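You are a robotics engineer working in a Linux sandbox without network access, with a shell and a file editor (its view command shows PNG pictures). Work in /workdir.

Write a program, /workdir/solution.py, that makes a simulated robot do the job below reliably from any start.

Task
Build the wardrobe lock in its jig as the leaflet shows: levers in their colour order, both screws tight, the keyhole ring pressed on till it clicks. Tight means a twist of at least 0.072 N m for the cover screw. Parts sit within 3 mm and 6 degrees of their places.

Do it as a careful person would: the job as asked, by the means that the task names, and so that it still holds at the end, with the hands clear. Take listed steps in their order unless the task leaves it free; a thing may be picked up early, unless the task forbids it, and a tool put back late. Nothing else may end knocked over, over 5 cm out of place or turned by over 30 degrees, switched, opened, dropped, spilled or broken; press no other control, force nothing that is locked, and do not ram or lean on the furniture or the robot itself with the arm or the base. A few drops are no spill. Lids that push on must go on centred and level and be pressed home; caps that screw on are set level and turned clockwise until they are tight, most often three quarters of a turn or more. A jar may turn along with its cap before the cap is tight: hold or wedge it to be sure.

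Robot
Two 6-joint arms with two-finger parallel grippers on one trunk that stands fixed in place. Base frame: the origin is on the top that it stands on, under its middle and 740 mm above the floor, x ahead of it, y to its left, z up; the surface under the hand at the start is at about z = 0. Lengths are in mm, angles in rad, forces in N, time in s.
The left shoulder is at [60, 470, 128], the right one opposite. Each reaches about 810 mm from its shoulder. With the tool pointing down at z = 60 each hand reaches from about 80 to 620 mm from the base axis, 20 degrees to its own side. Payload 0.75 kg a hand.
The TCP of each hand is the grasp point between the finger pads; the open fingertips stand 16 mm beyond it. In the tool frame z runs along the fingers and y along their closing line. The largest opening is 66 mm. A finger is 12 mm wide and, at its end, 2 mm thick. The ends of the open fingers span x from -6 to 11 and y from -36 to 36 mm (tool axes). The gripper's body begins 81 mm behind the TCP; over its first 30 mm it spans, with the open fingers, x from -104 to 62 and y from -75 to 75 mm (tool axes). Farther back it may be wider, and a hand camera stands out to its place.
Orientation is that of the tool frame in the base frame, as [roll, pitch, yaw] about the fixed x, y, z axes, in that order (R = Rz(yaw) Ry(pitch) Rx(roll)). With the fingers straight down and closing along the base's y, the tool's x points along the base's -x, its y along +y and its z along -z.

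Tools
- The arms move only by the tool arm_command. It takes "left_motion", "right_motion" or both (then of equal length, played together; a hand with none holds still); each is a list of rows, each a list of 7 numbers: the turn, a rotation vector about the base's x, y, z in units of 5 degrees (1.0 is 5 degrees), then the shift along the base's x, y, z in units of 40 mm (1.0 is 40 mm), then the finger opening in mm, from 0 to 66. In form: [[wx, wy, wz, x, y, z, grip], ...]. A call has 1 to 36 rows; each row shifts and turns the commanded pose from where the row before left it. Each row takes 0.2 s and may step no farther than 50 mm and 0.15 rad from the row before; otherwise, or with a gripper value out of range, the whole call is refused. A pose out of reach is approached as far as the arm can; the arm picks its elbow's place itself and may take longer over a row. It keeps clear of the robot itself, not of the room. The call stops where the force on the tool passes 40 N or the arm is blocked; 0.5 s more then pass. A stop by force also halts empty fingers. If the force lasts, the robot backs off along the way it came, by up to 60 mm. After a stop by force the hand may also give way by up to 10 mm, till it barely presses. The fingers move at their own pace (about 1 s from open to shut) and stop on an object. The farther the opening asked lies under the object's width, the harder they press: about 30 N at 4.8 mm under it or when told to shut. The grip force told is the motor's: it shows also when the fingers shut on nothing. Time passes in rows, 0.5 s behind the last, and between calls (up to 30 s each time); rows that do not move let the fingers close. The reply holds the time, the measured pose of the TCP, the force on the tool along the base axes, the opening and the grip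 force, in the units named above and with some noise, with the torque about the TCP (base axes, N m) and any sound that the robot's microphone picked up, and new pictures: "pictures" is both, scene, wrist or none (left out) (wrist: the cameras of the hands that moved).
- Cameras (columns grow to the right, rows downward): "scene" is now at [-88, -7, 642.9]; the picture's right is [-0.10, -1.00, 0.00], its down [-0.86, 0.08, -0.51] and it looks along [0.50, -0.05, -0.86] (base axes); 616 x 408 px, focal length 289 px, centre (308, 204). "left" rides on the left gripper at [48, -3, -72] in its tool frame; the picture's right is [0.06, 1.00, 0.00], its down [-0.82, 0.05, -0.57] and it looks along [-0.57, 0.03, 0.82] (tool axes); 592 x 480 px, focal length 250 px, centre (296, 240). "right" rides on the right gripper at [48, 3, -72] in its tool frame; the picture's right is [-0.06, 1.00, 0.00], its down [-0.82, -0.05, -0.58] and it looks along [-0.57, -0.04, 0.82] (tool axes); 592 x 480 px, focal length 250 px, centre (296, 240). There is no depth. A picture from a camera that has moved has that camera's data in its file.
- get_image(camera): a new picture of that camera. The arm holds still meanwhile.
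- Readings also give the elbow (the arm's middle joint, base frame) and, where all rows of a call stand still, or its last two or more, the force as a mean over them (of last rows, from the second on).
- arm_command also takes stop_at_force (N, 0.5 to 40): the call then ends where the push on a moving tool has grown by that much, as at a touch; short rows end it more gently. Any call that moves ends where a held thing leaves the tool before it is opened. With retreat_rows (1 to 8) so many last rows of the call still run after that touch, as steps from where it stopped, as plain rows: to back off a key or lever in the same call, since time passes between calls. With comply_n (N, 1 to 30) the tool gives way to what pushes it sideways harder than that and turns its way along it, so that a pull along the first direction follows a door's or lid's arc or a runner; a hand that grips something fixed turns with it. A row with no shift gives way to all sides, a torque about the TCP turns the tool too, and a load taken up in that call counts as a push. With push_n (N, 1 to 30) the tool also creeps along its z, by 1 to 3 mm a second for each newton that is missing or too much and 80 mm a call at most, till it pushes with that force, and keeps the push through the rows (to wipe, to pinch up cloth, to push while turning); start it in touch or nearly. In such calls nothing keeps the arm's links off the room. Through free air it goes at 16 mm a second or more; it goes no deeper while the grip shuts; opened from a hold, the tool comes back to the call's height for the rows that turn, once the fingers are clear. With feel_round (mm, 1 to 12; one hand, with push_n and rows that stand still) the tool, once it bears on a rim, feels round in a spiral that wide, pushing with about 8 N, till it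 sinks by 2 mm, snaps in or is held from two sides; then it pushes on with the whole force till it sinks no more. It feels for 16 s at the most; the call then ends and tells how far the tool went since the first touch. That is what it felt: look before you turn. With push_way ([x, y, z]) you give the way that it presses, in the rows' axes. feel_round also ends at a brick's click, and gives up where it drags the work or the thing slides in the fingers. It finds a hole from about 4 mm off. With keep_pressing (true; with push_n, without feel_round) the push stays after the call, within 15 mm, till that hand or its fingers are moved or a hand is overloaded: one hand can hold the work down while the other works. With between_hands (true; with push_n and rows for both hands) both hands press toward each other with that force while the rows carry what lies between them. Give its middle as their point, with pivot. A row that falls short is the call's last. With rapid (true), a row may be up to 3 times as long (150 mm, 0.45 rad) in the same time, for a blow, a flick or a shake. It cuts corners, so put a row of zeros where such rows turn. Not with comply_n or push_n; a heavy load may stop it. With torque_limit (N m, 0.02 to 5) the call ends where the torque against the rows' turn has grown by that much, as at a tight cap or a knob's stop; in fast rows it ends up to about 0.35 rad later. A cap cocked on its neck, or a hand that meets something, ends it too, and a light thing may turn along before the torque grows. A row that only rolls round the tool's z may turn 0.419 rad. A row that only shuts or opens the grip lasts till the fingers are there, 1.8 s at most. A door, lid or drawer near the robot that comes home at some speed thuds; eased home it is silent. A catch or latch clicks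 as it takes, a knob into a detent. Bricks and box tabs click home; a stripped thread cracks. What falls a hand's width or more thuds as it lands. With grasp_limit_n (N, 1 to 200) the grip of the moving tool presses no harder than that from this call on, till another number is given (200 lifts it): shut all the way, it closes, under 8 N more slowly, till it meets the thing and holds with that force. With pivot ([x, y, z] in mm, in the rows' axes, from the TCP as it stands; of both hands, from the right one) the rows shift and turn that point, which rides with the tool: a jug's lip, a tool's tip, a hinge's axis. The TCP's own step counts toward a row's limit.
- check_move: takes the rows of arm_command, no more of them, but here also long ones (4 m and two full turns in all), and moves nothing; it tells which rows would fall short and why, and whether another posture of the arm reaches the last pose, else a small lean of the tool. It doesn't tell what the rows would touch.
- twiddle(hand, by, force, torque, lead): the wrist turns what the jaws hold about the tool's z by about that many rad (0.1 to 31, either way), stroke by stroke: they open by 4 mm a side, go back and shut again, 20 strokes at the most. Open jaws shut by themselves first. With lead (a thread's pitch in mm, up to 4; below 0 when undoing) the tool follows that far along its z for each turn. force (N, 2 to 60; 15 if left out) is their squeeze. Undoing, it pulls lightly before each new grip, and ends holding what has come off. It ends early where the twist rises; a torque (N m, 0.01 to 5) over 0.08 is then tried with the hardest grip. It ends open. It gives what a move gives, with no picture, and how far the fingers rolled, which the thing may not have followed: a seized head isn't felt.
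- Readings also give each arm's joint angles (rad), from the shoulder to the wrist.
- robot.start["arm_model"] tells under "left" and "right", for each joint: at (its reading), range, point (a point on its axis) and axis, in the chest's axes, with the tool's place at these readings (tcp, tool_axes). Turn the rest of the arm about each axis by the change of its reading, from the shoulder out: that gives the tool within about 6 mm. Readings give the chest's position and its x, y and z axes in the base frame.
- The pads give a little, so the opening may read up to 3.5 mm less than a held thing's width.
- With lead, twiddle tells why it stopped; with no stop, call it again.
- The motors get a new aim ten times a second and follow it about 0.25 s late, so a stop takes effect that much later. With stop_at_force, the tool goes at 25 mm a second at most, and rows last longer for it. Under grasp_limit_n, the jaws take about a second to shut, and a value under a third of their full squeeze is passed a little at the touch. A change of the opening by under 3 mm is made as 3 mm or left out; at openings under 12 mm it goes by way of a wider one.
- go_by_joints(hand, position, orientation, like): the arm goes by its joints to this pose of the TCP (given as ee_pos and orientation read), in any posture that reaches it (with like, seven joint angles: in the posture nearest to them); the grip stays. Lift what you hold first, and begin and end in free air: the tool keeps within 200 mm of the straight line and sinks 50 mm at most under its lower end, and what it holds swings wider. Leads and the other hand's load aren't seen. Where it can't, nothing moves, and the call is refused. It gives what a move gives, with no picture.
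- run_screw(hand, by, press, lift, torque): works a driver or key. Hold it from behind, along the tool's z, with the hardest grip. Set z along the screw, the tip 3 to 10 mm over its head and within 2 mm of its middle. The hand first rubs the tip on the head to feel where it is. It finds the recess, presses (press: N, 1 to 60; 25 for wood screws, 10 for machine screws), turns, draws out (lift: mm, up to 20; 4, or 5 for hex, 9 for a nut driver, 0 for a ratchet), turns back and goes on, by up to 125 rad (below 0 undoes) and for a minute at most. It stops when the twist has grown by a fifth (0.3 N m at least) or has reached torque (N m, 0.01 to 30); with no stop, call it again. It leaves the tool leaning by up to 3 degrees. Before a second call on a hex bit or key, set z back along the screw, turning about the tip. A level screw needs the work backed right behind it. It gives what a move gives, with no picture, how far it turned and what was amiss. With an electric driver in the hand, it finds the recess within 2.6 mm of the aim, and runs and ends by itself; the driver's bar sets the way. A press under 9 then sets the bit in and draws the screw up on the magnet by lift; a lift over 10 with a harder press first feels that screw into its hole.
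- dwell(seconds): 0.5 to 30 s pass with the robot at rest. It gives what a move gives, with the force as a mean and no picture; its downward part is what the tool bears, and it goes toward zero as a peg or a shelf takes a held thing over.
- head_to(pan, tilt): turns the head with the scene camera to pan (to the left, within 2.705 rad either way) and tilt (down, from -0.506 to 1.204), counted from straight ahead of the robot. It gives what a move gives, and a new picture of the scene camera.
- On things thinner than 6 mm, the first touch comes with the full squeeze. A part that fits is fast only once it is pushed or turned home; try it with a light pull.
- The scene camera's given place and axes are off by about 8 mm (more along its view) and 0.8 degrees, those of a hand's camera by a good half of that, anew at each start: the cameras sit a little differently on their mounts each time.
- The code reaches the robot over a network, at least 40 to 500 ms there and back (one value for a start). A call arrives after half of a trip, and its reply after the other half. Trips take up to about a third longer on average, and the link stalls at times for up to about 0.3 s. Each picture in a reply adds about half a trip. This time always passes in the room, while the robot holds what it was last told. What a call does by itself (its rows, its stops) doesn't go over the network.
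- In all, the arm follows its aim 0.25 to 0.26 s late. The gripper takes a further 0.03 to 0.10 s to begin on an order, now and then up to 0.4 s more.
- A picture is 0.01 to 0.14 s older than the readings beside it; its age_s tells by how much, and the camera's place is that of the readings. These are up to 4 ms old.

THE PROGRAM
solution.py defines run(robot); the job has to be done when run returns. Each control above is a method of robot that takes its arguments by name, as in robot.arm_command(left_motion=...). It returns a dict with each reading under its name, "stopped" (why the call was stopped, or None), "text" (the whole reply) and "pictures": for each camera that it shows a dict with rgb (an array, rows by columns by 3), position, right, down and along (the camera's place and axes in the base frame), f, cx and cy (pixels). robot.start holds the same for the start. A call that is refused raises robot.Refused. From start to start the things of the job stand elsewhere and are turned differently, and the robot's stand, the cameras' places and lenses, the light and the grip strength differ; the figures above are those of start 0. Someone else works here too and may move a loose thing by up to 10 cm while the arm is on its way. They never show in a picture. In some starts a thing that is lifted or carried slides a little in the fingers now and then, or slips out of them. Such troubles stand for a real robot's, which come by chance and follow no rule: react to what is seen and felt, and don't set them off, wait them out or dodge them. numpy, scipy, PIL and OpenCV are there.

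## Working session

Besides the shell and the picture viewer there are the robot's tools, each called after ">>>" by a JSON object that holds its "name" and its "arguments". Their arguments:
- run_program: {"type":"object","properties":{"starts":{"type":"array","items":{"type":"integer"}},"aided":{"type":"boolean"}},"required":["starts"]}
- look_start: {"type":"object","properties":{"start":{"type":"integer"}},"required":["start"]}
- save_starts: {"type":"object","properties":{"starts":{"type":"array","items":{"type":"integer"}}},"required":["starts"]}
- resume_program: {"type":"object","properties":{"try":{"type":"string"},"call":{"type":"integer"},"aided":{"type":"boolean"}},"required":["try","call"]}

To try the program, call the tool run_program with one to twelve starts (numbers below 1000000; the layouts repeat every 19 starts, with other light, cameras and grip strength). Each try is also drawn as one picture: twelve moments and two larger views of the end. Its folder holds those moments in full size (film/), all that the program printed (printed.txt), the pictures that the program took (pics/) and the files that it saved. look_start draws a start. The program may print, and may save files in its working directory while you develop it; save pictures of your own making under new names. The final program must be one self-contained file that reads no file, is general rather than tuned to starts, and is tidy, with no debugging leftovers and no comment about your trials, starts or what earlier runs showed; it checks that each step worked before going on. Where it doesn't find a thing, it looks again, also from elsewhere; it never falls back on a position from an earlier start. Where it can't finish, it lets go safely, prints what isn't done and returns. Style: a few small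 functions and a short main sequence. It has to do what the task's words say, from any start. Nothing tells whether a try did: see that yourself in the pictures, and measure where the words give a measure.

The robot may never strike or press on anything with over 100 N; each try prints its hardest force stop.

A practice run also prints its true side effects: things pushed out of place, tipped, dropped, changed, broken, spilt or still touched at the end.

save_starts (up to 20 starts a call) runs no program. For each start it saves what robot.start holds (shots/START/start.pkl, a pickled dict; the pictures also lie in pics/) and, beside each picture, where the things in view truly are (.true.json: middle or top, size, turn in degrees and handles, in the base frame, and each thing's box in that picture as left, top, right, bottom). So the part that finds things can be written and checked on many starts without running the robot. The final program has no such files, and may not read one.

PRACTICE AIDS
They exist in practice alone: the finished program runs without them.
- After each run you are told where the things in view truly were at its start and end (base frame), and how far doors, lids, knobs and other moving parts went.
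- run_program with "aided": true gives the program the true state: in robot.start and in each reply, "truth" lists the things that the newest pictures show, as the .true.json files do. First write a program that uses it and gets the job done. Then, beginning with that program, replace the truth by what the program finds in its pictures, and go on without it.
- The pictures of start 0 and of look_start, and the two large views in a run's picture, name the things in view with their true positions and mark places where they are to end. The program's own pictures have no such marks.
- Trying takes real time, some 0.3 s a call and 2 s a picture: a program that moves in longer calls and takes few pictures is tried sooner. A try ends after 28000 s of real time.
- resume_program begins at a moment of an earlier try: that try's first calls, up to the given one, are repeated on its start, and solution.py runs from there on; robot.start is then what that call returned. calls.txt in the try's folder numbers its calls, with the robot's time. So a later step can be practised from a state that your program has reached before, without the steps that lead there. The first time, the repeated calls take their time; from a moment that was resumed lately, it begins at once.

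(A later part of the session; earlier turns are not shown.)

```bash
cd /workdir && cat src/70_handle.py src/80_fasten.py hooks.py
```

```text
# ---------------------------------------------------------------- taking and seating a part

def holding(arm, part):
    return -min(4, 0.2 * part.width) < arm.width - part.width < 3.5


def take(bench, arm, part, T, grasp):
    """Pick the part up. Returns its pose in the tool's frame, or None with the hand empty and clear."""
    arm.opening = min(OPEN, part.width + APPROACH)
    bench.go(arm, raised(T @ grasp, 26))
    view = arm.look()
    fit = locate([view], part.shape, [T], 12, spread(4, 1, 1, 3))
    note(' hover', fit.score, fit.count, (fit.T - T)[:3, 3])  #D
    if fit.score < part.plain - 0.08:
        return None
    tool = fit.T @ grasp
    if arm.settle(raised(tool, 15), tolerance=0.9) and (left := arm.lower(tool)) < part.depth + 0.5:
        arm.rest_on_friction()
        arm.grip(0)
        held = inv(arm.tool) @ fit.T
        note(' grip', left, arm.width, (inv(tool) @ arm.tool)[:3, 3])  #D
        if holding(arm, part):
            if arm.lift(40) and holding(arm, part):
                return shift(y=-apply(held, part.grip)[1]) @ held
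            arm.grip(OPEN)
            return None
        arm.grip(part.width + APPROACH)
    arm.lift(40)
    return None


def bare_spots(bench):
    """Places in the middle of the table, those that look the most like bare wood first."""
    clutter = np.ones(TABLE.shape[:2], "f4")
    for view in bench.views:
        pixels = view.project(TABLE)
        seen = open_table(bench) & (view.sample(view.free, pixels) > 0) & (norm(TABLE - view.eye, axis=2) < 450)
        clutter[seen] = np.minimum(clutter, norm(view.sample(view.contrast, pixels), axis=2))[seen]
    clutter = cv2.dilate(cv2.blur(clutter, (3, 3)), np.ones((31, 31))) + (norm(TABLE - (260, 0, 0), axis=2) / 900) ** 2
    return TABLE[::20, ::20].reshape(-1, 3)[clutter[::20, ::20].ravel().argsort()]


def set_down(bench, arm, part, T, held):
    """Lay the held part, which lay at T, where it can be taken in a better way. Returns its new pose."""
    def cost(place):
        strain = bench.strain(arm, place @ inv(held), 55)
        return strain + min((plan[0] for plan in plans(bench, part, place)), default=np.inf) if strain < 3 else np.inf
    lying = pose(-apply(T, part.middle) * (1, 1, 0) - (0, 0, apply(T, part.shape.points)[:, 2].min())) @ T
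    place = min((pose(spot) @ turn("z", yaw) @ lying for spot in bare_spots(bench)[:5] for yaw in range(0, 360, 45)), key=cost)
    note(' relay', cost(place), place[:3, 3])  #D
    bench.go(arm, raised(place @ inv(held), 25))
    arm.lower(place @ inv(held), overrun=3)
    let_go(arm, part.width + APPROACH)
    return place


def let_go(arm, opening):
    arm.rest_on_friction()
    arm.grip(opening)
    arm.lift(45)


def fetch(bench, part, T=None):
    """Pick the part up, from T if that is known, in a way that suits its use.

    Returns the arm, the part's pose in its tool's frame and where the part lay.
    """
    failed = []
    for attempt in range(8):
        T = find(bench, part, T) if attempt or T is None else T
        if not (ways := plans(bench, part, T, failed)):
            break
        cost, arm, grasp = ways[0]
        note(' plan', arm.hand, cost, np.degrees(np.arctan2(grasp[2, 0], -grasp[2, 2])))  #D
        held = take(bench, arm, part, T, grasp)
        if held is None:
            failed.append(T @ grasp)
        elif placing(bench, arm, part, inv(held))[0] < RELAY * (1 + attempt):
            return arm, held, T
        else:
            T = set_down(bench, arm, part, T, held)
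    raise Unfinished(f"the {part.name} could not be picked up")


def sight_lock(bench, view, hand=()):
    """The pose of the lock's frame in the view: by the jig, then the case, then the cover, as far as they are there."""
    fit = locate([view], JIG, [bench.jig], 5, spread(2, 1, 0.5, 1), bench.solids()[1:] + list(hand), keep=2)
    jig = lock = fit.T
    for part, T in bench.built.items():
        if part.shape in (CASE, COVER):
            others = [solid for solid in bench.solids(jig) if solid[0] is not part.shape] + list(hand)
            T = fit_edges([view], part.shape, jig @ T, spread(0.4, 0.2, 0.15, 0.3), others, (2, 1.5, 1, 1, 0.7, 0.7)).T
            lock = T @ inv(part.seat)
    return jig, lock


def sight_held(arm, view, part, held):
    """The fit of the part in the fingers, where it may have slid."""
    T, about = arm.tool @ held, arm.tool @ pose(apply(held, part.grip))
    fit = fit_edges([view], part.shape, T, [1.5, 0.7, 0.8, rad(1.5), rad(1.5), rad(3)], about=about)
    if fit.score < part.plain + 0.1:
        slid = [about @ shift(x, 0, z) @ turn("y", a) @ inv(about) @ T
                for x in (-3, 0, 3) for z in (-3, 0, 3) for a in range(-24, 25, 6)]
        other = locate([view], part.shape, slid, 1.5, spread(1.5, 1.5, 4, 4), keep=5)
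        fit = other if other.merit > fit.merit + 0.05 else fit
    return fit


def line_up(bench, arm, part, held, seat):
    """Bring the held part just over its seat. Returns its pose in hand and the tool's pose at the seat."""
    for attempt in range(4):
        view = arm.look()
        fit = sight_held(arm, view, part, held)
        note(' held', fit.score, fit.count, to_twist(inv(arm.tool @ held) @ fit.T) * [1, 1, 1, 57, 57, 57])  #D
        if not holding(arm, part):
            break
        held = inv(arm.tool) @ fit.T
        goal = sight_lock(bench, view, [(part.shape, fit.T)])[1] @ seat @ inv(held)
        keys = apply(held, part.keys)
        miss = apply(arm.tool, keys) - apply(goal, keys)
        note(' miss', miss.ravel())  #D
        if attempt and norm(miss[:, :2], axis=1).max() < part.play * (1 + 0.3 * attempt) or attempt == 3:
            return held, goal
        arm.settle(raised(goal, part.entry + 5), keys, tolerance=0.9 * part.play)
    return held, None


def feel_in(arm, goal):
    """Set the held screw on its hole and feel round till it sinks. Returns the height that is left."""
    arm.send(arm.rows(arm.joints(goal), 5))
    arm.send(arm.rest(2), push_n=5, push_way=[0, 0, -1], feel_round=2)
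    note('  felt', extra(arm.reply))  #D
    arm.aim = arm.read
    return arm.tool[2, 3] - goal[2, 3]


def press_on(arm, goal):
    """Press the held ring down ever harder. Returns the height that is left."""
    arm.lower(goal)
    q, lead = arm.read, arm.load(1)
    for force in (4, 8, 12, 16, 20, 24, 28, 32, 36):
        moved = arm.send(arm.rows(q + force * lead, 3) + arm.rest(2))
        note('  press', force, tw(inv(goal) @ arm.tool), arm.reply[arm.hand + '_contact_force'], arm.width)  #D
        if "click" in arm.reply["text"] or not moved:
            break
    arm.send(arm.rows(arm.read, 6))
    return arm.tool[2, 3] - goal[2, 3]


def put(bench, arm, part, held):
    """Seat the held part and let go of it, unless it is lost on the way."""
    tool = placing(bench, arm, part, inv(held))[1]
    seat = inv(bench.jig) @ tool @ held
    seat = part.seat @ turn("z", yaw_of(seat) * part.round)
    bench.go(arm, raised(tool, part.entry + 12))
    for attempt in range(6):
        held, goal = line_up(bench, arm, part, held, seat)
        if goal is None:
            break
        short = clash(goal, part, bench.solids(), RELEASE)
        left = {SCREW: feel_in, RING: press_on}.get(part.shape, Arm.lower)(arm, raised(goal, short))
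        note(' lower', short, left, (apply(arm.tool, apply(held, part.keys)) - apply(goal, apply(held, part.keys)))[:, :2].ravel(), arm.reply[arm.hand + '_contact_force'])  #D
        if left < min(3, part.entry / 2):
            break
        arm.lift(20)
    let_go(arm, part.width + RELEASE)


def sight_seat(bench, arm, part):
    """Look at the part's seat from aslant. Returns the part's fit there, and the poses of the jig and the seat."""
    arm.opening = OPEN
    target = apply(bench.jig @ part.seat, part.middle)

    def cost(choice):
        ray = unit(apply(choice[1], arm.mount[:3, 3]) - target)
        return choice[0] + 12 * abs(ray[2] - 0.88) + 0.2 * norm(arm.joints(choice[1]) - arm.aim)
    bench.go(arm, min(bench.viewpoints(arm, target, 150), key=cost)[1])
    view = arm.look()
    jig, lock = sight_lock(bench, view)
    seat = lock @ part.seat
    fit = locate([view], part.shape, [seat], 1, spread(0.7, 2, 2, 3), bench.solids(jig), np.arange(0, part.entry + 2, 1.5))
    return judge([view], part, fit), jig, seat


def install(bench, part):
    T = None
    for attempt in range(4):
        arm, held, _ = fetch(bench, part, T)
        put(bench, arm, part, held)
        fit, jig, seat = sight_seat(bench, arm, part)
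        off = apply(fit.T, part.middle) - apply(seat, part.middle)
        note('seated', fit.score, fit.belief, off, tw(inv(seat) @ fit.T)[3:], true(part))  #D
        T = fit.T if (fit.belief if "lever" in part.name else fit.score) > part.plain - 0.08 else None
        if T is not None and norm(off) < 3 and tilt_of(inv(seat) @ T) < 6:
            bench.built[part] = inv(jig) @ T
            return
    raise Unfinished(f"the {part.name} could not be seated")


# ---------------------------------------------------------------- the screwdriver

HEAD_TOP = RIM + 6.3  # of a screw that is down


def pitch_of(held):
    """The angle between the held driver and the tool's axis."""
    return np.degrees(np.arctan2(held[0, 2], -held[2, 2]))


def swing(bench, arm, corner, start, end):
    """Set the driver's tip in the corner and move the hand on an arc about it, so that the driver
    swivels between the loosened pads. start and end are its lean from upright and the grasp's pitch."""
    poses = [corner @ turn("y", -lean) @ grasp_pose(DRIVER, 0, pitch) for lean, pitch in np.linspace(start, end, 9)]
    behind = pose(-10 * corner[:3, 0]) @ poses[0]
    bench.go(arm, raised(behind, 30))
    arm.settle(raised(behind, 3), tolerance=2)
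    arm.send(sum((arm.rows(arm.joints(T), 4) for T in poses), []), grasp_limit_n=12)
    note('  swung', tw(inv(poses[-1]) @ arm.tool), arm.width)  #D
    arm.send(arm.rest(5), grasp_limit_n=200)


def sight_driver(arm, held):
    """The fit of the driver in the fingers."""
    about, T = arm.tool @ pose(apply(held, DRIVER.grip)), arm.tool @ held
    slid = [about @ shift(x, 0, z) @ turn("y", a) @ turn("x", b) @ inv(about) @ T
            for x in (-6, -3, 0, 3) for z in (-4, 0, 4) for a in range(-8, 9, 2) for b in (-2, 0, 2)]
    return locate([arm.look()], SCREWDRIVER, slid, 1.5, spread(1.5, 1.5, 3, 3), keep=6)


def ready_driver(bench):
    """Take the driver and stand it up along the tool's axis against the case's wall.

    Returns the arm, the driver's pose in its tool's frame, and where and how it was first gripped.
    """
    arm, first, home = fetch(bench, DRIVER)
    pitch = pitch_of(first)
    swing(bench, arm, bench.jig @ DRIVER.seat, (pitch - 38, pitch), (0, 1))
    arm.send(arm.rows(arm.joints(pose(8 * bench.jig[:3, 0]) @ arm.tool), 2))
    arm.lift(45)
    fit = sight_driver(arm, inv(grasp_pose(DRIVER, 0, 1)))
    held = inv(arm.tool) @ fit.T
    note(' upright', fit.score, fit.count, held[:3, 3], apply(held, DRIVER.grip), true(DRIVER), err(DRIVER, fit.T))  #D
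    return arm, held, (home, first)


def return_driver(bench, arm, held, home, first):
    """Lay the driver down where it was."""
    grasp = home @ inv(first)
    roll = np.degrees(np.arcsin(grasp[2, 1]))
    corner = shift(*home[:2, 3], 1) @ turn("z", np.degrees(np.arctan2(-home[1, 2], -home[0, 2]))) @ turn("x", roll)
    swing(bench, arm, corner, (20, pitch_of(held)), (85, pitch_of(first)))
    let_go(arm, DRIVER.width + APPROACH)


def over(bench, arm, tip, point, roll):
    """The tool's pose, as upright as the arm allows, with the tip on the point and the last joint at roll."""
    across = np.cross(unit((point - arm.chain.shoulder) * (1, 1, 0)), (0, 0, 1))
    for lean in range(9):
        T = pose(point) @ turn(across, lean) @ DOWN @ pose(-tip)
        if within_reach(arm.joints(raised(T, 12))):
            break
    T = arm.tool_at(np.r_[arm.joints(T)[:5], roll])
    return pose(point - apply(T, tip)) @ T


# ---- development hooks
import pickle, time, traceback, os
np.set_printoptions(precision=1, suppress=True, linewidth=170)
LOG = dict(looks=[], truth={}, notes=[], marks={}, moves=[])
CALLS = [0]
def note(*a):
    line = '%d/%d ' % (CALLS[0], len(LOG['looks']) - 1) + ' '.join('%.2f' % x if isinstance(x, float) else str(np.array(x) if isinstance(x, list) else x) for x in a)
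    LOG['notes'].append(line)
def _truths(part):
    key = {'case': 'lock case', 'bolt': 'lock bolt', 'cover': 'lock cover', 'screwdriver': 'cross screwdriver'}.get(part.name, 'cover screw' if 'screw' in part.name else part.name.replace(' lever', ' lock lever'))
    return [t for t in LOG.get('now') or [] if t['name'] == key]
def true(part): return [(t['centre'], t['yaw'], t['tilt']) for t in _truths(part)].__repr__().replace('.0', '')
def err(part, T):
    p = part.shape.points; c = apply(T, (p.min(0) + p.max(0)) / 2 + [0, 0, -1 if part.shape is COVER or 'lever' in part.name else 0])
    return min([c - t['centre'] for t in _truths(part)], key=norm, default=c)
def state(bench):
    return dict(jig=bench.jig, leaflets=bench.leaflets, built={p.name: T for p, T in bench.built.items()},
                arms=[(a.offsets, a.mount, a.aim, a.opening) for a in bench.arms], views=[v.index for v in bench.views], call=CALLS[0])
def checkpoint(bench, name):
    LOG['marks'][name] = state(bench); note('==== done', name)
class Spy:
    def __init__(s, robot): s._r = robot; s.start = robot.start; s.Refused = robot.Refused; s.note(robot.start)
    def note(s, r):
        if r.get('truth'): LOG['now'] = r['truth']
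    def __getattr__(s, name):
        def call(**k):
            r = getattr(s._r, name)(**k); CALLS[0] += 1; s.note(r)
            if r['stopped'] or 'out of reach' in r['text']: note('   !!', name, r['stopped'], [l for l in r['text'].split('\n') if 'out of reach' in l].__repr__())
            for l in r['text'].split('\n'):
                if l.startswith(('sound', 'heard')) or 'microphone' in l: note('   ))', l)
            return r
        return call
def restore(robot, run, mark, parts):
    L = pickle.load(open('/workdir/runs/%s/log.pkl' % run, 'rb')); S = L['marks'][mark]
    b = Bench(SimpleNamespace(start=L['start'])); b.robot = robot; b.jig, b.leaflets = S['jig'], S['leaflets']
    LOG['start'] = L['start']; CALLS[0] = S['call']
    for a, (a.offsets, a.mount, a.aim, a.opening) in [(a, x) for a, x in zip(b.arms, S['arms'])]: a.robot, a.reply = robot, robot.start
    b.built = {p: S['built'][p.name] for p in parts if p.name in S['built']}
    for i in S['views']:
        l = L['looks'][i]; LOG['looks'].append(l)
        v = View(dict(rgb=cv2.imdecode(l['jpg'], 1), f=l['f'], cx=296, cy=240, right=[1, 0, 0], down=[0, 1, 0], along=[0, 0, 1], position=[0, 0, 0]), l['camera'])
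        mask_fingers(v, l['tool'], l['width']); v.index = len(LOG['looks']) - 1; b.views.append(v)
    return b
_look = Arm.look
def look(self):
    v = _look(self)
    LOG['looks'].append(dict(h=self.hand, call=CALLS[0], jpg=cv2.imencode('.jpg', self.picture['rgb'], [cv2.IMWRITE_JPEG_QUALITY, 96, cv2.IMWRITE_JPEG_SAMPLING_FACTOR, cv2.IMWRITE_JPEG_SAMPLING_FACTOR_444])[1], f=self.picture['f'], camera=v.camera, tool=self.tool, width=self.width, truth=LOG.get('now')))
    v.index = len(LOG['looks']) - 1
    return v
Arm.look = look
_send = Arm.send
def send(self, rows, **k):
    aim = self.aim.copy(); ok = _send(self, rows, **k); r = self.reply
    LOG['moves'].append((CALLS[0], self.hand, ok and 'push_n' not in k, aim, self.read, r[self.hand + '_contact_force'], r[self.hand + '_wrist_torque'], self.width, r[self.hand + '_grasp_force']))
    return ok
Arm.send = send
_run = run
def run(robot):
    t = time.process_time(); LOG['start'] = robot.start
    try: _run(Spy(robot))
    except Exception: print(traceback.format_exc()[-400:])
    print('cpu %.0f' % (time.process_time() - t), 'looks', len(LOG['looks']), 'calls', CALLS[0])
    if 'bench' in LOG: LOG['end'] = state(LOG.pop('bench'))
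    pickle.dump(LOG, open('log.pkl', 'wb')); open('notes.txt', 'w').write('\n'.join(LOG['notes']) + '\n')
def screws(): return str([(t['centre'], t['yaw'], t['tilt']) for t in LOG.get('now') or [] if 'screw' in t['name'] and 'cross' not in t['name'] and t['centre'][2] > 20]).replace('.0', '')
def extra(r): return ' | '.join(l for l in r['text'].split('\n') if not l.startswith(('time_s', 'left_', 'right_', 'chest', 'head', 'left joints', 'right joints')))
def tw(T): return to_twist(T) * [1, 1, 1, 57.3, 57.3, 57.3]
```

```bash
cd /workdir && cat src/20_shape.py src/22_loft.py src/25_parts.py src/30_view.py src/32_search.py src/35_fingers.py
```

```text
# ---------------------------------------------------------------- shapes

def arc(x, y, r, a0=0, a1=360):
    a = rad(np.linspace(a0, a1, int(abs(a1 - a0) / 22.5) + 1))
    return [(x + r * c, y + r * s) for c, s in zip(np.cos(a), np.sin(a))]


def box(x0, x1, y0, y1, r=0):
    if not r:
        return [(x0, y0), (x1, y0), (x1, y1), (x0, y1)]
    return (arc(x1 - r, y0 + r, r, -90, 0) + arc(x1 - r, y1 - r, r, 0, 90)
            + arc(x0 + r, y1 - r, r, 90, 180) + arc(x0 + r, y0 + r, r, 180, 270))


def loop(outline, z):
    return [(x, y, z) for x, y in list(outline) + [outline[0]]]


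def sample_line(line, step):
    """Points along a polyline, with their tangents."""
    line = np.array(line, float)
    legs = np.diff(line, axis=0)
    ends = np.cumsum(norm(legs, axis=1))
    count = max(1, int(ends[-1] / step + 0.37))
    at = (np.arange(count) + 0.47) * ends[-1] / count
    leg = np.searchsorted(ends, at)
    along = unit(legs)[leg]
    return line[leg + 1] - along * (ends[leg] - at)[:, None], along


class Shape:
    """A rigid thing's edges, and its solid as a height field to tell what it hides.

    slabs: (z0, z1, outline, *holes). lathes: (x, y, bore, [(radius, z), ...]) from the foot
    up. lines: further edges as polylines. Foot edges are left out unless feet is set.
    """
    CELL = 0.25

    def __init__(self, slabs=(), lathes=(), lines=(), step=1.5, feet=True):
        self.slabs, self.lathes, self.step = slabs, lathes, step
        lines = list(lines)
        for z0, z1, *outlines in slabs:
            lines += [loop(o, z) for o in outlines for z in ((z0, z1) if feet else (z1,))]
        samples = [sample_line(line, step) for line in lines]
        for x, y, bore, profile in lathes:
            for r, z in [profile[0], profile[-1]] + [(bore, profile[-1][1])] * bool(bore):
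                a = np.linspace(0, 2 * np.pi, int(r * 3.1) + 6, endpoint=False)
                c, s, o = np.cos(a), np.sin(a), np.zeros_like(a)
                samples.append((np.c_[x + r * c, y + r * s, z + o], np.c_[-s, c, o]))
        self.points, self.tangents = (np.vstack(part) for part in zip(*samples))

    def edges(self, eye):
        """Edge points and tangents seen from eye, with the outlines of the round parts."""
        samples = [(self.points, self.tangents)]
        for x, y, _, profile in self.lathes:
            to_eye = eye[:2] - (x, y)
            for (r0, z0), (r1, z1) in zip(profile, profile[1:]):
                if z1 - z0 < 1.4:
                    continue
                cosine = (r0 + (r1 - r0) * (eye[2] - z0) / (z1 - z0)) / max(norm(to_eye), 1e-6)
                for side in (-1, 1) if abs(cosine) < 0.9 else ():
                    a = np.arctan2(to_eye[1], to_eye[0]) + side * np.arccos(cosine)
                    ends = [(x + r * np.cos(a), y + r * np.sin(a), z) for r, z in ((r0, z0), (r1, z1))]
                    samples.append(sample_line(ends, min(self.step, 1.5)))
        return (np.vstack(part) for part in zip(*samples))

    @cached_property
    def solid(self):
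        corners = [self.points] + [[(x + k * r, y + k * r, z) for r, z in profile for k in (-1, 1)]
                                   for x, y, _, profile in self.lathes]
        low, high = np.vstack(corners).min(0) - 1, np.vstack(corners).max(0) + 1
        size = ((high - low)[1::-1] / self.CELL).astype(int) + 2
        top, bottom = np.full(size, -1e3, "f4"), np.full(size, 1e3, "f4")
        slabs = list(self.slabs)
        for x, y, bore, profile in self.lathes:
            for (r0, z0), (r1, z1) in zip(profile, profile[1:]):
                slabs.append((z0, z1, arc(x, y, min(r0, r1)), *[arc(x, y, bore)] * bool(bore)))
        for z0, z1, *outlines in slabs:
            mask = np.zeros(size, "u1")
            cv2.fillPoly(mask, [np.int32(np.round((np.array(o) - low[:2]) / self.CELL)) for o in outlines], 1)
            mask = (cv2.erode(mask, np.ones((3, 3))) > 0) & (z1 > z0)
            top[mask], bottom[mask] = np.maximum(top[mask], z1), np.minimum(bottom[mask], z0)
        return low, high, top, bottom

    @cached_property
    def roof(self):
        return cv2.dilate(self.solid[2], cv2.getStructuringElement(cv2.MORPH_ELLIPSE, (9, 9)))

    def depth(self, points):
        """How far the deepest of the points (in this shape's frame) lies under the solid's top."""
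        cell = ((points[:, :2] - self.solid[0][:2]) / self.CELL + 0.5).astype(int)
        inside = ((cell >= 0) & (cell < self.roof.shape[::-1])).all(1)
        return np.max(self.roof[cell[inside, 1], cell[inside, 0]] - points[inside, 2], initial=-1e3)

    def hides(self, points, eye):
        """Which of the points (in this shape's frame) the solid hides from eye."""
        low, high, top, bottom = self.solid
        ray = eye - points
        ray[np.abs(ray) < 1e-9] = 1e-9
        a, b = (low - points) / ray, (high - points) / ray
        near = np.minimum(a, b).max(1).clip(0, 1)
        far = np.maximum(a, b).min(1).clip(0, 1)
        hidden = np.zeros(len(points), bool)
        crossing = far > near
        t = near[crossing, None] + (far - near)[crossing, None] * np.linspace(0.02, 1, 40) ** 1.5
        p = points[crossing, None] + ray[crossing, None] * t[..., None]
        cell = ((p[..., :2] - low[:2]) / self.CELL + 0.5).astype(int)
        i, j = cell[..., 1], cell[..., 0]
        hidden[crossing] = ((p[..., 2] < top[i, j] - 0.1) & (p[..., 2] > bottom[i, j] + 0.1)).any(1)
        return hidden


class Loft(Shape):
    """A smooth body along z. Each section is z, radius and how far its flanks and corners bulge.

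    Its edges are its outline and the sections listed in seams.
    """

    def __init__(self, sections, seams):
        a = np.linspace(0, 2 * np.pi, 49)
        knots = np.r_[0, np.cumsum(norm(np.diff(sections, axis=0), axis=1))]

        def rings(at):
            z, r, bulge = PchipInterpolator(knots, sections)(at).T[..., None]
            r = r * (1 + bulge * (np.sin(2 * a) ** 2 + np.sin(a) ** 2))
            return np.dstack([r * np.cos(a), r * np.sin(a), z + 0 * a])
        super().__init__(lathes=[(0, 0, 0, [(r, z) for z, r, _ in sections])])
        self.skin = rings(np.linspace(0, knots[-1], int(knots[-1] / 2)))
        self.normals = unit(np.cross(*np.gradient(self.skin, axis=(1, 0))))
        self.seams = [sample_line(ring, self.step) for ring in rings(knots[seams])]

    def edges(self, eye):
        facing = (self.normals * (eye - self.skin)).sum(2)
        samples, skin = list(self.seams), np.dstack([self.skin, self.normals, facing])
        for a, b in ((skin[:, :-1], skin[:, 1:]), (skin[:-1], skin[1:])):
            crossing = a[..., 6] * b[..., 6] < 0
            a, b = a[crossing], b[crossing]
            outline = a + (b - a) * a[:, 6:] / (a - b)[:, 6:]
            samples.append((outline[:, :3], unit(np.cross(outline[:, 3:6], eye - outline[:, :3]))))
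        return (np.vstack(part) for part in zip(*samples))


# ---------------------------------------------------------------- the parts
# The lock's frame has its origin under the middle of the case and x toward the levers' pivot.

PIVOT, KEY, GUIDE, BOSSES = (32, 10), (0, -16.5), (-31, -6.3), [(-41, -18), (41, -18)]
FLOOR, RIM, LEAF = 3.0, 21.0, 2.4


def pin(x, y, r, tip, z0, z1, taper=3.0):
    return x, y, 0, [(r, z0), (r, z1 - taper), (tip, z1)]


def uprights(outline, z0, z1):
    return [[(x, y, z0), (x, y, z1)] for x, y in outline]


def jig_shape():
    pins = [(36, 33.3), (-36, 33.3), (36, -33.3), (-36, -33.3), (-56.4, -13.95), (56.4, -12.1)]
    mark = [(-88.9, 9.95), (-67.7, 0.45), (-67.7, 19.45)]
    return Shape([(-10.5, -0.8, box(-89.8, 89.8, -51.3, 51.3))], [pin(x, y, 3.8, 2.15, 0, 9.7, 8.3) for x, y in pins],
                 [loop(mark, 0.25), loop(arc(-78, -40, 7.7), 0.9), loop(arc(78, 40, 7.7), 0.9)], 2.5, False)


def case_shape():
    inner = [(-49, 26), (49, 26), (49, -26), (-49, -26), (-49, -0.3)]
    wall = ([(-52, -0.3)] + arc(-48.7, -25.7, 3.3, 180, 270) + arc(48.7, -25.7, 3.3, -90, 0)
            + arc(48.7, 25.7, 3.3, 0, 90) + arc(-48.7, 25.7, 3.3, 90, 180)
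            + [(-52, 20.6), (-49, 20.6)] + inner)
    posts = [pin(*PIVOT, 2.9, 2.1, FLOOR, 29), pin(*KEY, 2.9, 2.1, FLOOR, 17.5), pin(*GUIDE, 2.4, 1.5, FLOOR, 17.5)]
    bosses = [(x, y, 2.1, [(5.1, FLOOR), (5.1, RIM)]) for x, y in BOSSES]
    lines = [loop(box(-52, 52, -29, 29, 3.3), 0.6), [(x, y, FLOOR) for x, y in inner]]
    return Shape([(0, RIM, wall)], posts + bosses, lines, 2, False)


def bolt_shape():
    plate = [(-26.8, -10), (6.5, -10), (6.5, -5), (15.8, -5), (15.8, -10), (55, -10), (55, 10), (-26.8, 10)]
    head, stump = box(-55, -26.8, -9.8, 9.8), box(-0.4, 2.7, -0.5, 2.5)
    return Shape([(0, 2, plate, box(38, 47.7, -3.15, 3.15)), (0, 15.7, head), (2, 17, stump)],
                 lines=uprights(head, 0, 15.7) + uprights(stump, 2, 17))


def lever_shape(belly):
    """A lever with its origin in the pivot hole. Its belly and its gate go with its colour."""
    gate = belly - 15.6
    outline = (arc(0, 0, 9, -85, 85) + [(-21.6, 11)] + arc(-52, 8, 3, 90, 180) + arc(-52, -8, 3, 180, 270)
               + [(-45, -11), (-37, -belly), (-27, -belly), (-17.5, -10.2)])
    window = [(-46.7, -3.75), (-36.8, -3.75), (-36.8, gate - 1), (-32.8, gate - 1), (-32.8, -5), (-25.9, -5),
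              (-25.9, 6.3), (-32.8, 6.3), (-32.8, gate + 1), (-36.8, gate + 1), (-36.8, 4.65), (-46.7, 4.65)]
    return Shape([(0, LEAF, outline, window, arc(0, 0, 3.3))], (), [[(-20.9, -10, LEAF), (-20.9, 10, LEAF)]], 1.2, False)


def cover_shape():
    holes = [arc(*PIVOT, 3.3), arc(*KEY, 6.25)] + [arc(x, y, 2.5) for x, y in BOSSES]
    return Shape([(0, 2, box(-52, 52, -29, 29, 3.4), *holes)], feet=False)


JIG, CASE, BOLT, COVER = jig_shape(), case_shape(), bolt_shape(), cover_shape()
BARREL = Shape(lathes=[(0, 0, 3.05, [(5.9, 0), (5.9, 26.7), (5.1, 28)])], lines=[loop(arc(0, 0, 5.9), 26.7)])
SLEEVE = Shape(lathes=[(0, 0, 2.6, [(5.35, 0), (5.35, 17)])])
RING = Shape(lathes=[(0, 0, 6.1, [(10.9, 0), (10.9, 6.8), (9.9, 8)])], lines=[loop(arc(0, 0, 10.9), 6.8), loop(arc(0, 0, 6.1), 0)])
SCREW = Shape(lathes=[(0, 0, 0, [(1.4, 0), (2.05, 0.6), (2.05, 9.6), (4.15, 9.6), (4.15, 12.8), (3.1, 14)])],
              lines=[loop(arc(0, 0, 4.15), z) for z in (9.6, 12.8)], step=1)
SCREWDRIVER = Loft([(0, 0.7, 0), (5, 2.75, 0), (14, 2.75, 0), (99.9, 2.75, 0)]
                   + [(z, r, 0.08) for z, r in ((100.4, 7.4), (103.4, 11.55), (108.4, 12.4), (115, 11.6), (124.7, 11.75),
                                                (142, 14.3), (165, 15.1), (186.5, 15.3), (196, 14), (201.5, 9.1), (204, 1))],
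                   seams=[2, 8, 11])


# ---------------------------------------------------------------- pictures and edge fits

class View:
    """A picture with the pose of its camera and a mask of the pixels that the fingers leave free."""

    def __init__(self, picture, camera=None):
        self.rgb, self.f = picture["rgb"], picture["f"]
        self.centre = np.array([picture["cx"], picture["cy"]]) - 0.5
        axes = np.array([picture["right"], picture["down"], picture["along"]]).T
        self.camera = pose(picture["position"], axes) if camera is None else camera
        self.free = np.ones(self.rgb.shape[:2], "u1")
        image = cv2.GaussianBlur(self.rgb.astype("f4"), (0, 0), 0.7)
        self.level = np.median(image[:200:3, ::3])
        self.log = np.log(image + 0.5 * self.level + 2)
        grain = norm(np.diff(self.log[:200:2], axis=1), axis=2)
        self.faint = max(0.03, 3.5 * np.median(grain))
        self.fields = {}

    @property
    def eye(self):
        return self.camera[:3, 3]

    @cached_property
    def tint(self):
        """Each pixel's warmth (red over blue), greenness and brightness, as logarithms."""
        r, g, b = np.moveaxis(np.log(cv2.GaussianBlur(self.rgb.astype("f4"), (0, 0), 0.8) + 0.06 * self.level + 1), 2, 0)
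        return np.dstack([r - b, 2 * g - r - b, (r + g + b) / 3]).astype("f4")

    @cached_property
    def contrast(self):
        """The tint less that of the bare wood nearby."""
        warmth, green, _ = np.moveaxis(self.tint, 2, 0)
        wood = ((warmth - 0.12) / 0.2).clip(0, 1) ** 2 * (np.abs(green - 0.08) < 0.11) * self.free
        sums = np.dstack([self.tint * wood[..., None], wood]).astype("f4")
        sums = cv2.blur(sums, (51, 51)) + 0.15 * sums.mean((0, 1)) + 1e-6
        return self.tint - sums[..., :3] / sums[..., 3:]

    @cached_property
    def specks(self):
        """How much each pixel looks like a small grey thing: colder than wood, with edges that run every way."""
        def blur(image, by):
            return cv2.GaussianBlur(image.astype("f4"), (0, 0), by)
        slope = np.dstack(np.gradient(self.tint[..., 2]))
        dx, dy = np.moveaxis(slope / (norm(slope, axis=2, keepdims=True) + 0.06), 2, 0)
        xx, yy, xy = blur(dx * dx, 3.5), blur(dy * dy, 3.5), blur(dx * dy, 3.5)
        grey = (blur(self.contrast[..., 0], 1.5) / -0.2).clip(0, 1)
        return blur(grey, 2) * (xx + yy - np.hypot(xx - yy, 2 * xy)) * cv2.erode(self.free, np.ones((9, 9)))

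    def likeness(self, paint, points):
        """How well the picture has the paint's contrast at the points, from 0 to 1."""
        pixels, hue = self.project(points), np.array(paint[:2])
        contrast = self.sample(self.contrast, pixels)
        if norm(hue) > 0.45:  # a strong colour may be stronger still
            contrast[..., :2] /= np.maximum(1, contrast[..., :2] @ hue / (hue @ hue))[..., None]
        off = (contrast - paint) / np.r_[0.06 + 0.33 * np.abs(hue), 0.38]
        return np.exp(-0.5 * (off ** 2).sum(-1)) * self.sample(self.free, pixels, cv2.INTER_NEAREST)

    def project(self, points):
        p = apply(inv(self.camera), points)
        return self.f * p[..., :2] / np.maximum(p[..., 2:], 1) + self.centre

    def on_plane(self, pixel, z):
        ray = self.camera[:3, :3] @ np.r_[(pixel - self.centre) / self.f, 1]
        return self.eye + ray * (z - self.eye[2]) / min(ray[2], -0.05)

    def sample(self, image, pixels, how=cv2.INTER_LINEAR):
        return cv2.remap(image, pixels.astype("f4"), None, how)

    def sees(self, points):
        pixels = self.project(points).reshape(1, -1, 2)
        inside = ((pixels > 3) & (pixels < np.array(self.free.shape[::-1]) - 4)).all(2)
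        return (inside & (self.sample(self.free, pixels, cv2.INTER_NEAREST) > 0))[0]

    def edge_field(self, slack):
        """For eight directions: how sure it is that such an edge passes near each pixel."""
        if slack not in self.fields:
            dx, dy = (cv2.Sobel(self.log, cv2.CV_32F, 1 - k, k) / 8 for k in (0, 1))
            xx, yy, xy = (dx * dx).sum(2), (dy * dy).sum(2), (dx * dy).sum(2)
            power, way = xx + yy, 0.5 * np.arctan2(2 * xy, xx - yy)
            ridge = power > 0.4 * cv2.dilate(power, np.ones((3, 3)))
            strength = ridge * power / (power + (1.5 * self.faint) ** 2)
            near = cv2.getStructuringElement(cv2.MORPH_ELLIPSE, (2 * int(slack) + 1,) * 2)
            layers = []
            for k in range(8):
                layer = cv2.dilate(strength * np.cos(way - k * np.pi / 8).astype("f4") ** 8, near)
                layer = cv2.GaussianBlur(layer, (0, 0), 0.5 * slack)
                layer -= 0.5 * cv2.blur(layer, (25, 25))
                layer[self.free == 0] = layer[:, [0, -1]] = layer[[0, -1]] = 0.2
                layers.append(layer)
            self.fields[slack] = np.array(layers)
        return self.fields[slack]

    def find_edges(self, pixels, normals, reach):
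        """Offset of the likeliest edge along each normal, and its strength from 0 to 1."""
        s = np.arange(-np.ceil(2 * reach) - 1, np.ceil(2 * reach) + 1.1, 0.5)
        line = pixels[:, None] + normals[:, None] * s[:, None]
        across = normals[:, None, ::-1] * (1, -1)
        profile = sum(self.sample(self.log, line + k * across) for k in (-1, 0, 1)) / 3
        slope = norm(profile[:, 2:] - profile[:, :-2], axis=2)
        before, here, after = slope[:, :-2], slope[:, 1:-1], slope[:, 2:]
        strength = (here >= before) * (here > after) * here ** 2 / (here ** 2 + self.faint ** 2)
        liking = strength * here ** 0.3 * np.exp(-0.5 * (s[2:-2] / reach) ** 2)
        best = np.arange(len(pixels)), liking.argmax(1)
        bend = np.minimum(before[best] + after[best] - 2 * here[best], -1e-6)
        offset = s[2:-2][best[1]] + np.clip(0.25 * (before[best] - after[best]) / bend, -0.3, 0.3)
        return offset, strength[best]


def visible_edges(view, shape, T, others=(), cropped=True):
    """The shape's edge points and tangents that the view shows, in the shape's frame."""
    eye = apply(inv(T), view.eye)
    points, tangents = shape.edges(eye)
    keep = norm(np.cross(tangents, unit(points - eye)), axis=1) > 0.25
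    if cropped:
        keep &= view.sees(apply(T, points))
    for other, place in [(shape, T), *others]:
        if keep.any():
            keep[keep] = ~other.hides(apply(inv(place) @ T, points[keep]), apply(inv(place), view.eye))
    return points[keep], tangents[keep]


def edge_terms(view, points, tangents, T, reach):
    """Pixel offsets to the edges found, their strengths, and their slopes to a twist of T."""
    seen = inv(view.camera) @ T
    p = apply(seen, points)
    pixels = view.f * p[:, :2] / p[:, 2:] + view.centre
    t = tangents @ seen[:3, :3].T
    normals = unit(t[:, :2] - p[:, :2] / p[:, 2:] * t[:, 2:])[:, ::-1] * (1, -1)
    offset, strength = view.find_edges(pixels, normals, reach)
    slope = np.c_[normals, -(normals * p[:, :2]).sum(1) / p[:, 2]] * view.f / p[:, 2:] @ seen[:3, :3]
    return offset, strength, np.c_[slope, np.cross(points, slope)]


class Fit:
    """A fitted pose T, with the share of its edges that were found (score), their number and
    the information matrix about a twist of T."""

    def __init__(self, T, score=0.0, count=0, information=np.zeros((6, 6))):
        self.T, self.score, self.count, self.information = T, score, count, information
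        self.merit = score * count / (count + 10)


def fit_edges(views, shape, T, sigma, others=(), reaches=(4, 3, 2, 1.5, 1, 1, 0.7, 0.7), about=None):
    """Fit the shape's pose from the guess T, which is good to sigma in the frame about."""
    frame = np.eye(4) if about is None else inv(T) @ about
    R, lever = frame[:3, :3], np.cross(np.eye(3), frame[:3, 3])
    to_frame = np.block([[R.T, -R.T @ lever], [np.zeros((3, 3)), R.T]]) / np.array(sigma)[:, None]
    prior, guess = to_frame.T @ to_frame, T
    for i, reach in enumerate(reaches):
        if i % 3 == 0:
            shown = [(view, *visible_edges(view, shape, T, others)) for view in views]
        terms = [edge_terms(*seen, T, reach) for seen in shown if len(seen[1])]
        if not terms:
            return Fit(guess)
        offset, strength, slope = (np.concatenate(part) for part in zip(*terms))
        step, away = np.zeros(6), to_twist(inv(guess) @ T)
        for _ in range(3):
            weight = strength / (1 + ((offset - slope @ step) / (0.6 * reach)) ** 2) ** 2 / max(1, reach) ** 2
            information = slope.T * weight @ slope
            step = np.linalg.solve(information + prior, slope.T @ (weight * offset) - prior @ away)
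        T = T @ from_twist(step)
    score = np.mean(strength * np.exp(-0.5 * ((offset - slope @ step) / 0.7) ** 2))
    return Fit(T, score, len(offset), information)


def search_edges(view, shape, guesses, offsets, others=(), slack=1.5, keep=3):
    """The poses, among the guesses shifted by the offsets, whose edges match the picture best."""
    field, found = view.edge_field(slack), []
    moves = offsets @ view.camera[:3, :3]
    for T in guesses:
        points, tangents = visible_edges(view, shape, T, others, cropped=False)
        thin = slice(None, None, len(points) // 120 + 1)
        seen = inv(view.camera) @ T
        p, t = apply(seen, points[thin]), tangents[thin] @ seen[:3, :3].T
        if len(p) < 6 or p[:, 2].min() < 20:
            continue
        way = t[:, :2] - p[:, :2] / p[:, 2:] * t[:, 2:]
        layer = np.round(np.arctan2(way[:, 0], -way[:, 1]) * 8 / np.pi).astype(int) % 8
        p = (p + moves[:, None]).astype("f4")
        pixels = (view.f * p[..., :2] / p[..., 2:] + view.centre + 0.5).astype(int)
        u, v = (pixels[..., k].clip(0, field.shape[2 - k] - 1) for k in (0, 1))
        score = field[layer, v, u].mean(1)
        for _ in range(keep):
            best = score.argmax()
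            found.append((score[best], pose(offsets[best]) @ T))
            score[norm(offsets - offsets[best], axis=1) < 2 * slack * p[0, 0, 2] / view.f + 1] = -1
    return [T for _, T in sorted(found, key=lambda hit: -hit[0])[:keep]]


def lattice(span, step, heights=(0,)):
    """Offsets within a level disc, at each of the heights."""
    line = np.arange(-(span // step), span // step + 0.5) * step
    grid = np.stack(np.meshgrid(line, line, heights), -1).reshape(-1, 3)
    return grid[norm(grid[:, :2], axis=1) <= span + step / 2]


def locate(views, shape, guesses, span, sigma, others=(), heights=(0,), keep=3):
    """Search round the guesses in the first view, then fit the best matches to all. Returns the best fit."""
    view = views[0]
    per_pixel = apply(inv(view.camera), guesses[0][:3, 3])[2] / view.f
    step = max(1.5 * per_pixel, span / 25)
    slack = min(4, max(1.5, round(step / max(per_pixel, 0.1))))
    matches = search_edges(view, shape, guesses, lattice(span, step, heights), others, slack, keep)
    reaches = (slack + len(views), slack + len(views) - 1, 2, 1.5, 1, 1, 0.7, 0.7)
    fits = [fit_edges(views, shape, T, sigma, others, reaches, pose(apply(T, shape.points.mean(0)))) for T in matches]
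    return max(fits, key=lambda fit: fit.merit, default=Fit(guesses[0]))


# ---------------------------------------------------------------- the fingers

# Sections through a finger in the tool's frame: z, x from, x to, y from, y to (y from its pad).
FINGER = np.array([(16, -1.6, 8.2, 0, 1.69), (-30, -18.65, 17.35, 4.77, 21.8),
                   (-46, -25.5, 27, 6.4, 25), (-60, -31.5, 23.5, 8, 24)])


def finger_corners(width):
    """Corners of the sections, by finger and section."""
    corners = np.array([[(x, y + width / 2, z) for x in (x0, x1) for y in (y0, y1)] for z, x0, x1, y0, y1 in FINGER])
    return np.array([corners, corners * (1, -1, 1)])


def finger_outline(width):
    """Points and tangents of the fingers' outline, as a shape gives them."""
    lines = []
    for tip, root in finger_corners(width)[:, :2]:
        lines += [[tip[0] + (tip[0] - root[0]) * k for k in (-0.04, -1.3)], [root[3], tip[3] + (root[3] - tip[3]) * 0.04]]
    ends = [sample_line(tip[[2, 0]] + (tip[[0, 2]] - tip[[2, 0]]) * 0.15, 0.9) for tip in finger_corners(width)[:, 0]]
    return (np.vstack(part) for part in zip(*[sample_line(line, 2) for line in lines], *ends))


def find_mount(picture, mount, width):
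    """Correct the camera's pose in the tool's frame by the fingers' outline in its picture."""
    view = View(picture, mount)
    points, tangents = finger_outline(width)
    grey = np.log(cv2.GaussianBlur(view.rgb.astype("f4").mean(2), (0, 0), 1.5) + 0.3 * view.level)
    dx, dy = cv2.Sobel(grey, cv2.CV_32F, 1, 0), cv2.Sobel(grey, cv2.CV_32F, 0, 1)
    pixels = view.project(points)
    normals = unit(view.project(points + tangents) - pixels)[:, ::-1] * (1, -1)
    middles = view.project(finger_corners(width)[:, :2].mean((1, 2)))[(points[:, 1] < 0).astype(int)]
    normals *= np.sign(((pixels - middles) * normals).sum(1))[:, None]
    moves = lattice(14, 1, np.arange(-14, 15))
    pixels = view.project(points[::2] + moves[:, None])
    brighter = view.sample(dx, pixels) * normals[::2, 0] + view.sample(dy, pixels) * normals[::2, 1]
    T = pose(moves[np.tanh(brighter).mean(1).argmax()])
    outline = SimpleNamespace(edges=lambda eye: (points, tangents), hides=lambda p, eye: np.zeros(len(p), bool))
    fit = fit_edges([view], outline, T, spread(4, 4, 0.4, 0.4), reaches=(4, 3, 2, 2, 1.5, 1, 1, 0.8, 0.8))
    return inv(fit.T) @ mount, fit.score


def mask_fingers(view, tool, width):
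    for finger in apply(tool, finger_corners(width)):
        for piece in zip(finger, finger[1:]):
            cv2.fillConvexPoly(view.free, cv2.convexHull(np.int32(view.project(np.vstack(piece)).round())), 0)
    view.free = cv2.erode(view.free, np.ones((7, 7)))


def finger_points(width):
    """Points all through the lowest 28 mm of both fingers."""
    z, a, b = (v.reshape(-1, 1) for v in np.meshgrid([0, 2, 4, 7, 10, 14, 20, 28], np.linspace(0, 1, 7), [0, 0.5, 1]))
    z, x0, x1, y0, y1 = (FINGER[0] + (FINGER[1] - FINGER[0]) * z / 46).T
    points = np.c_[x0 + (x1 - x0) * a[:, 0], width / 2 + y0 + (y1 - y0) * b[:, 0], z]
    return np.vstack([points, points * (1, -1, 1)])
```

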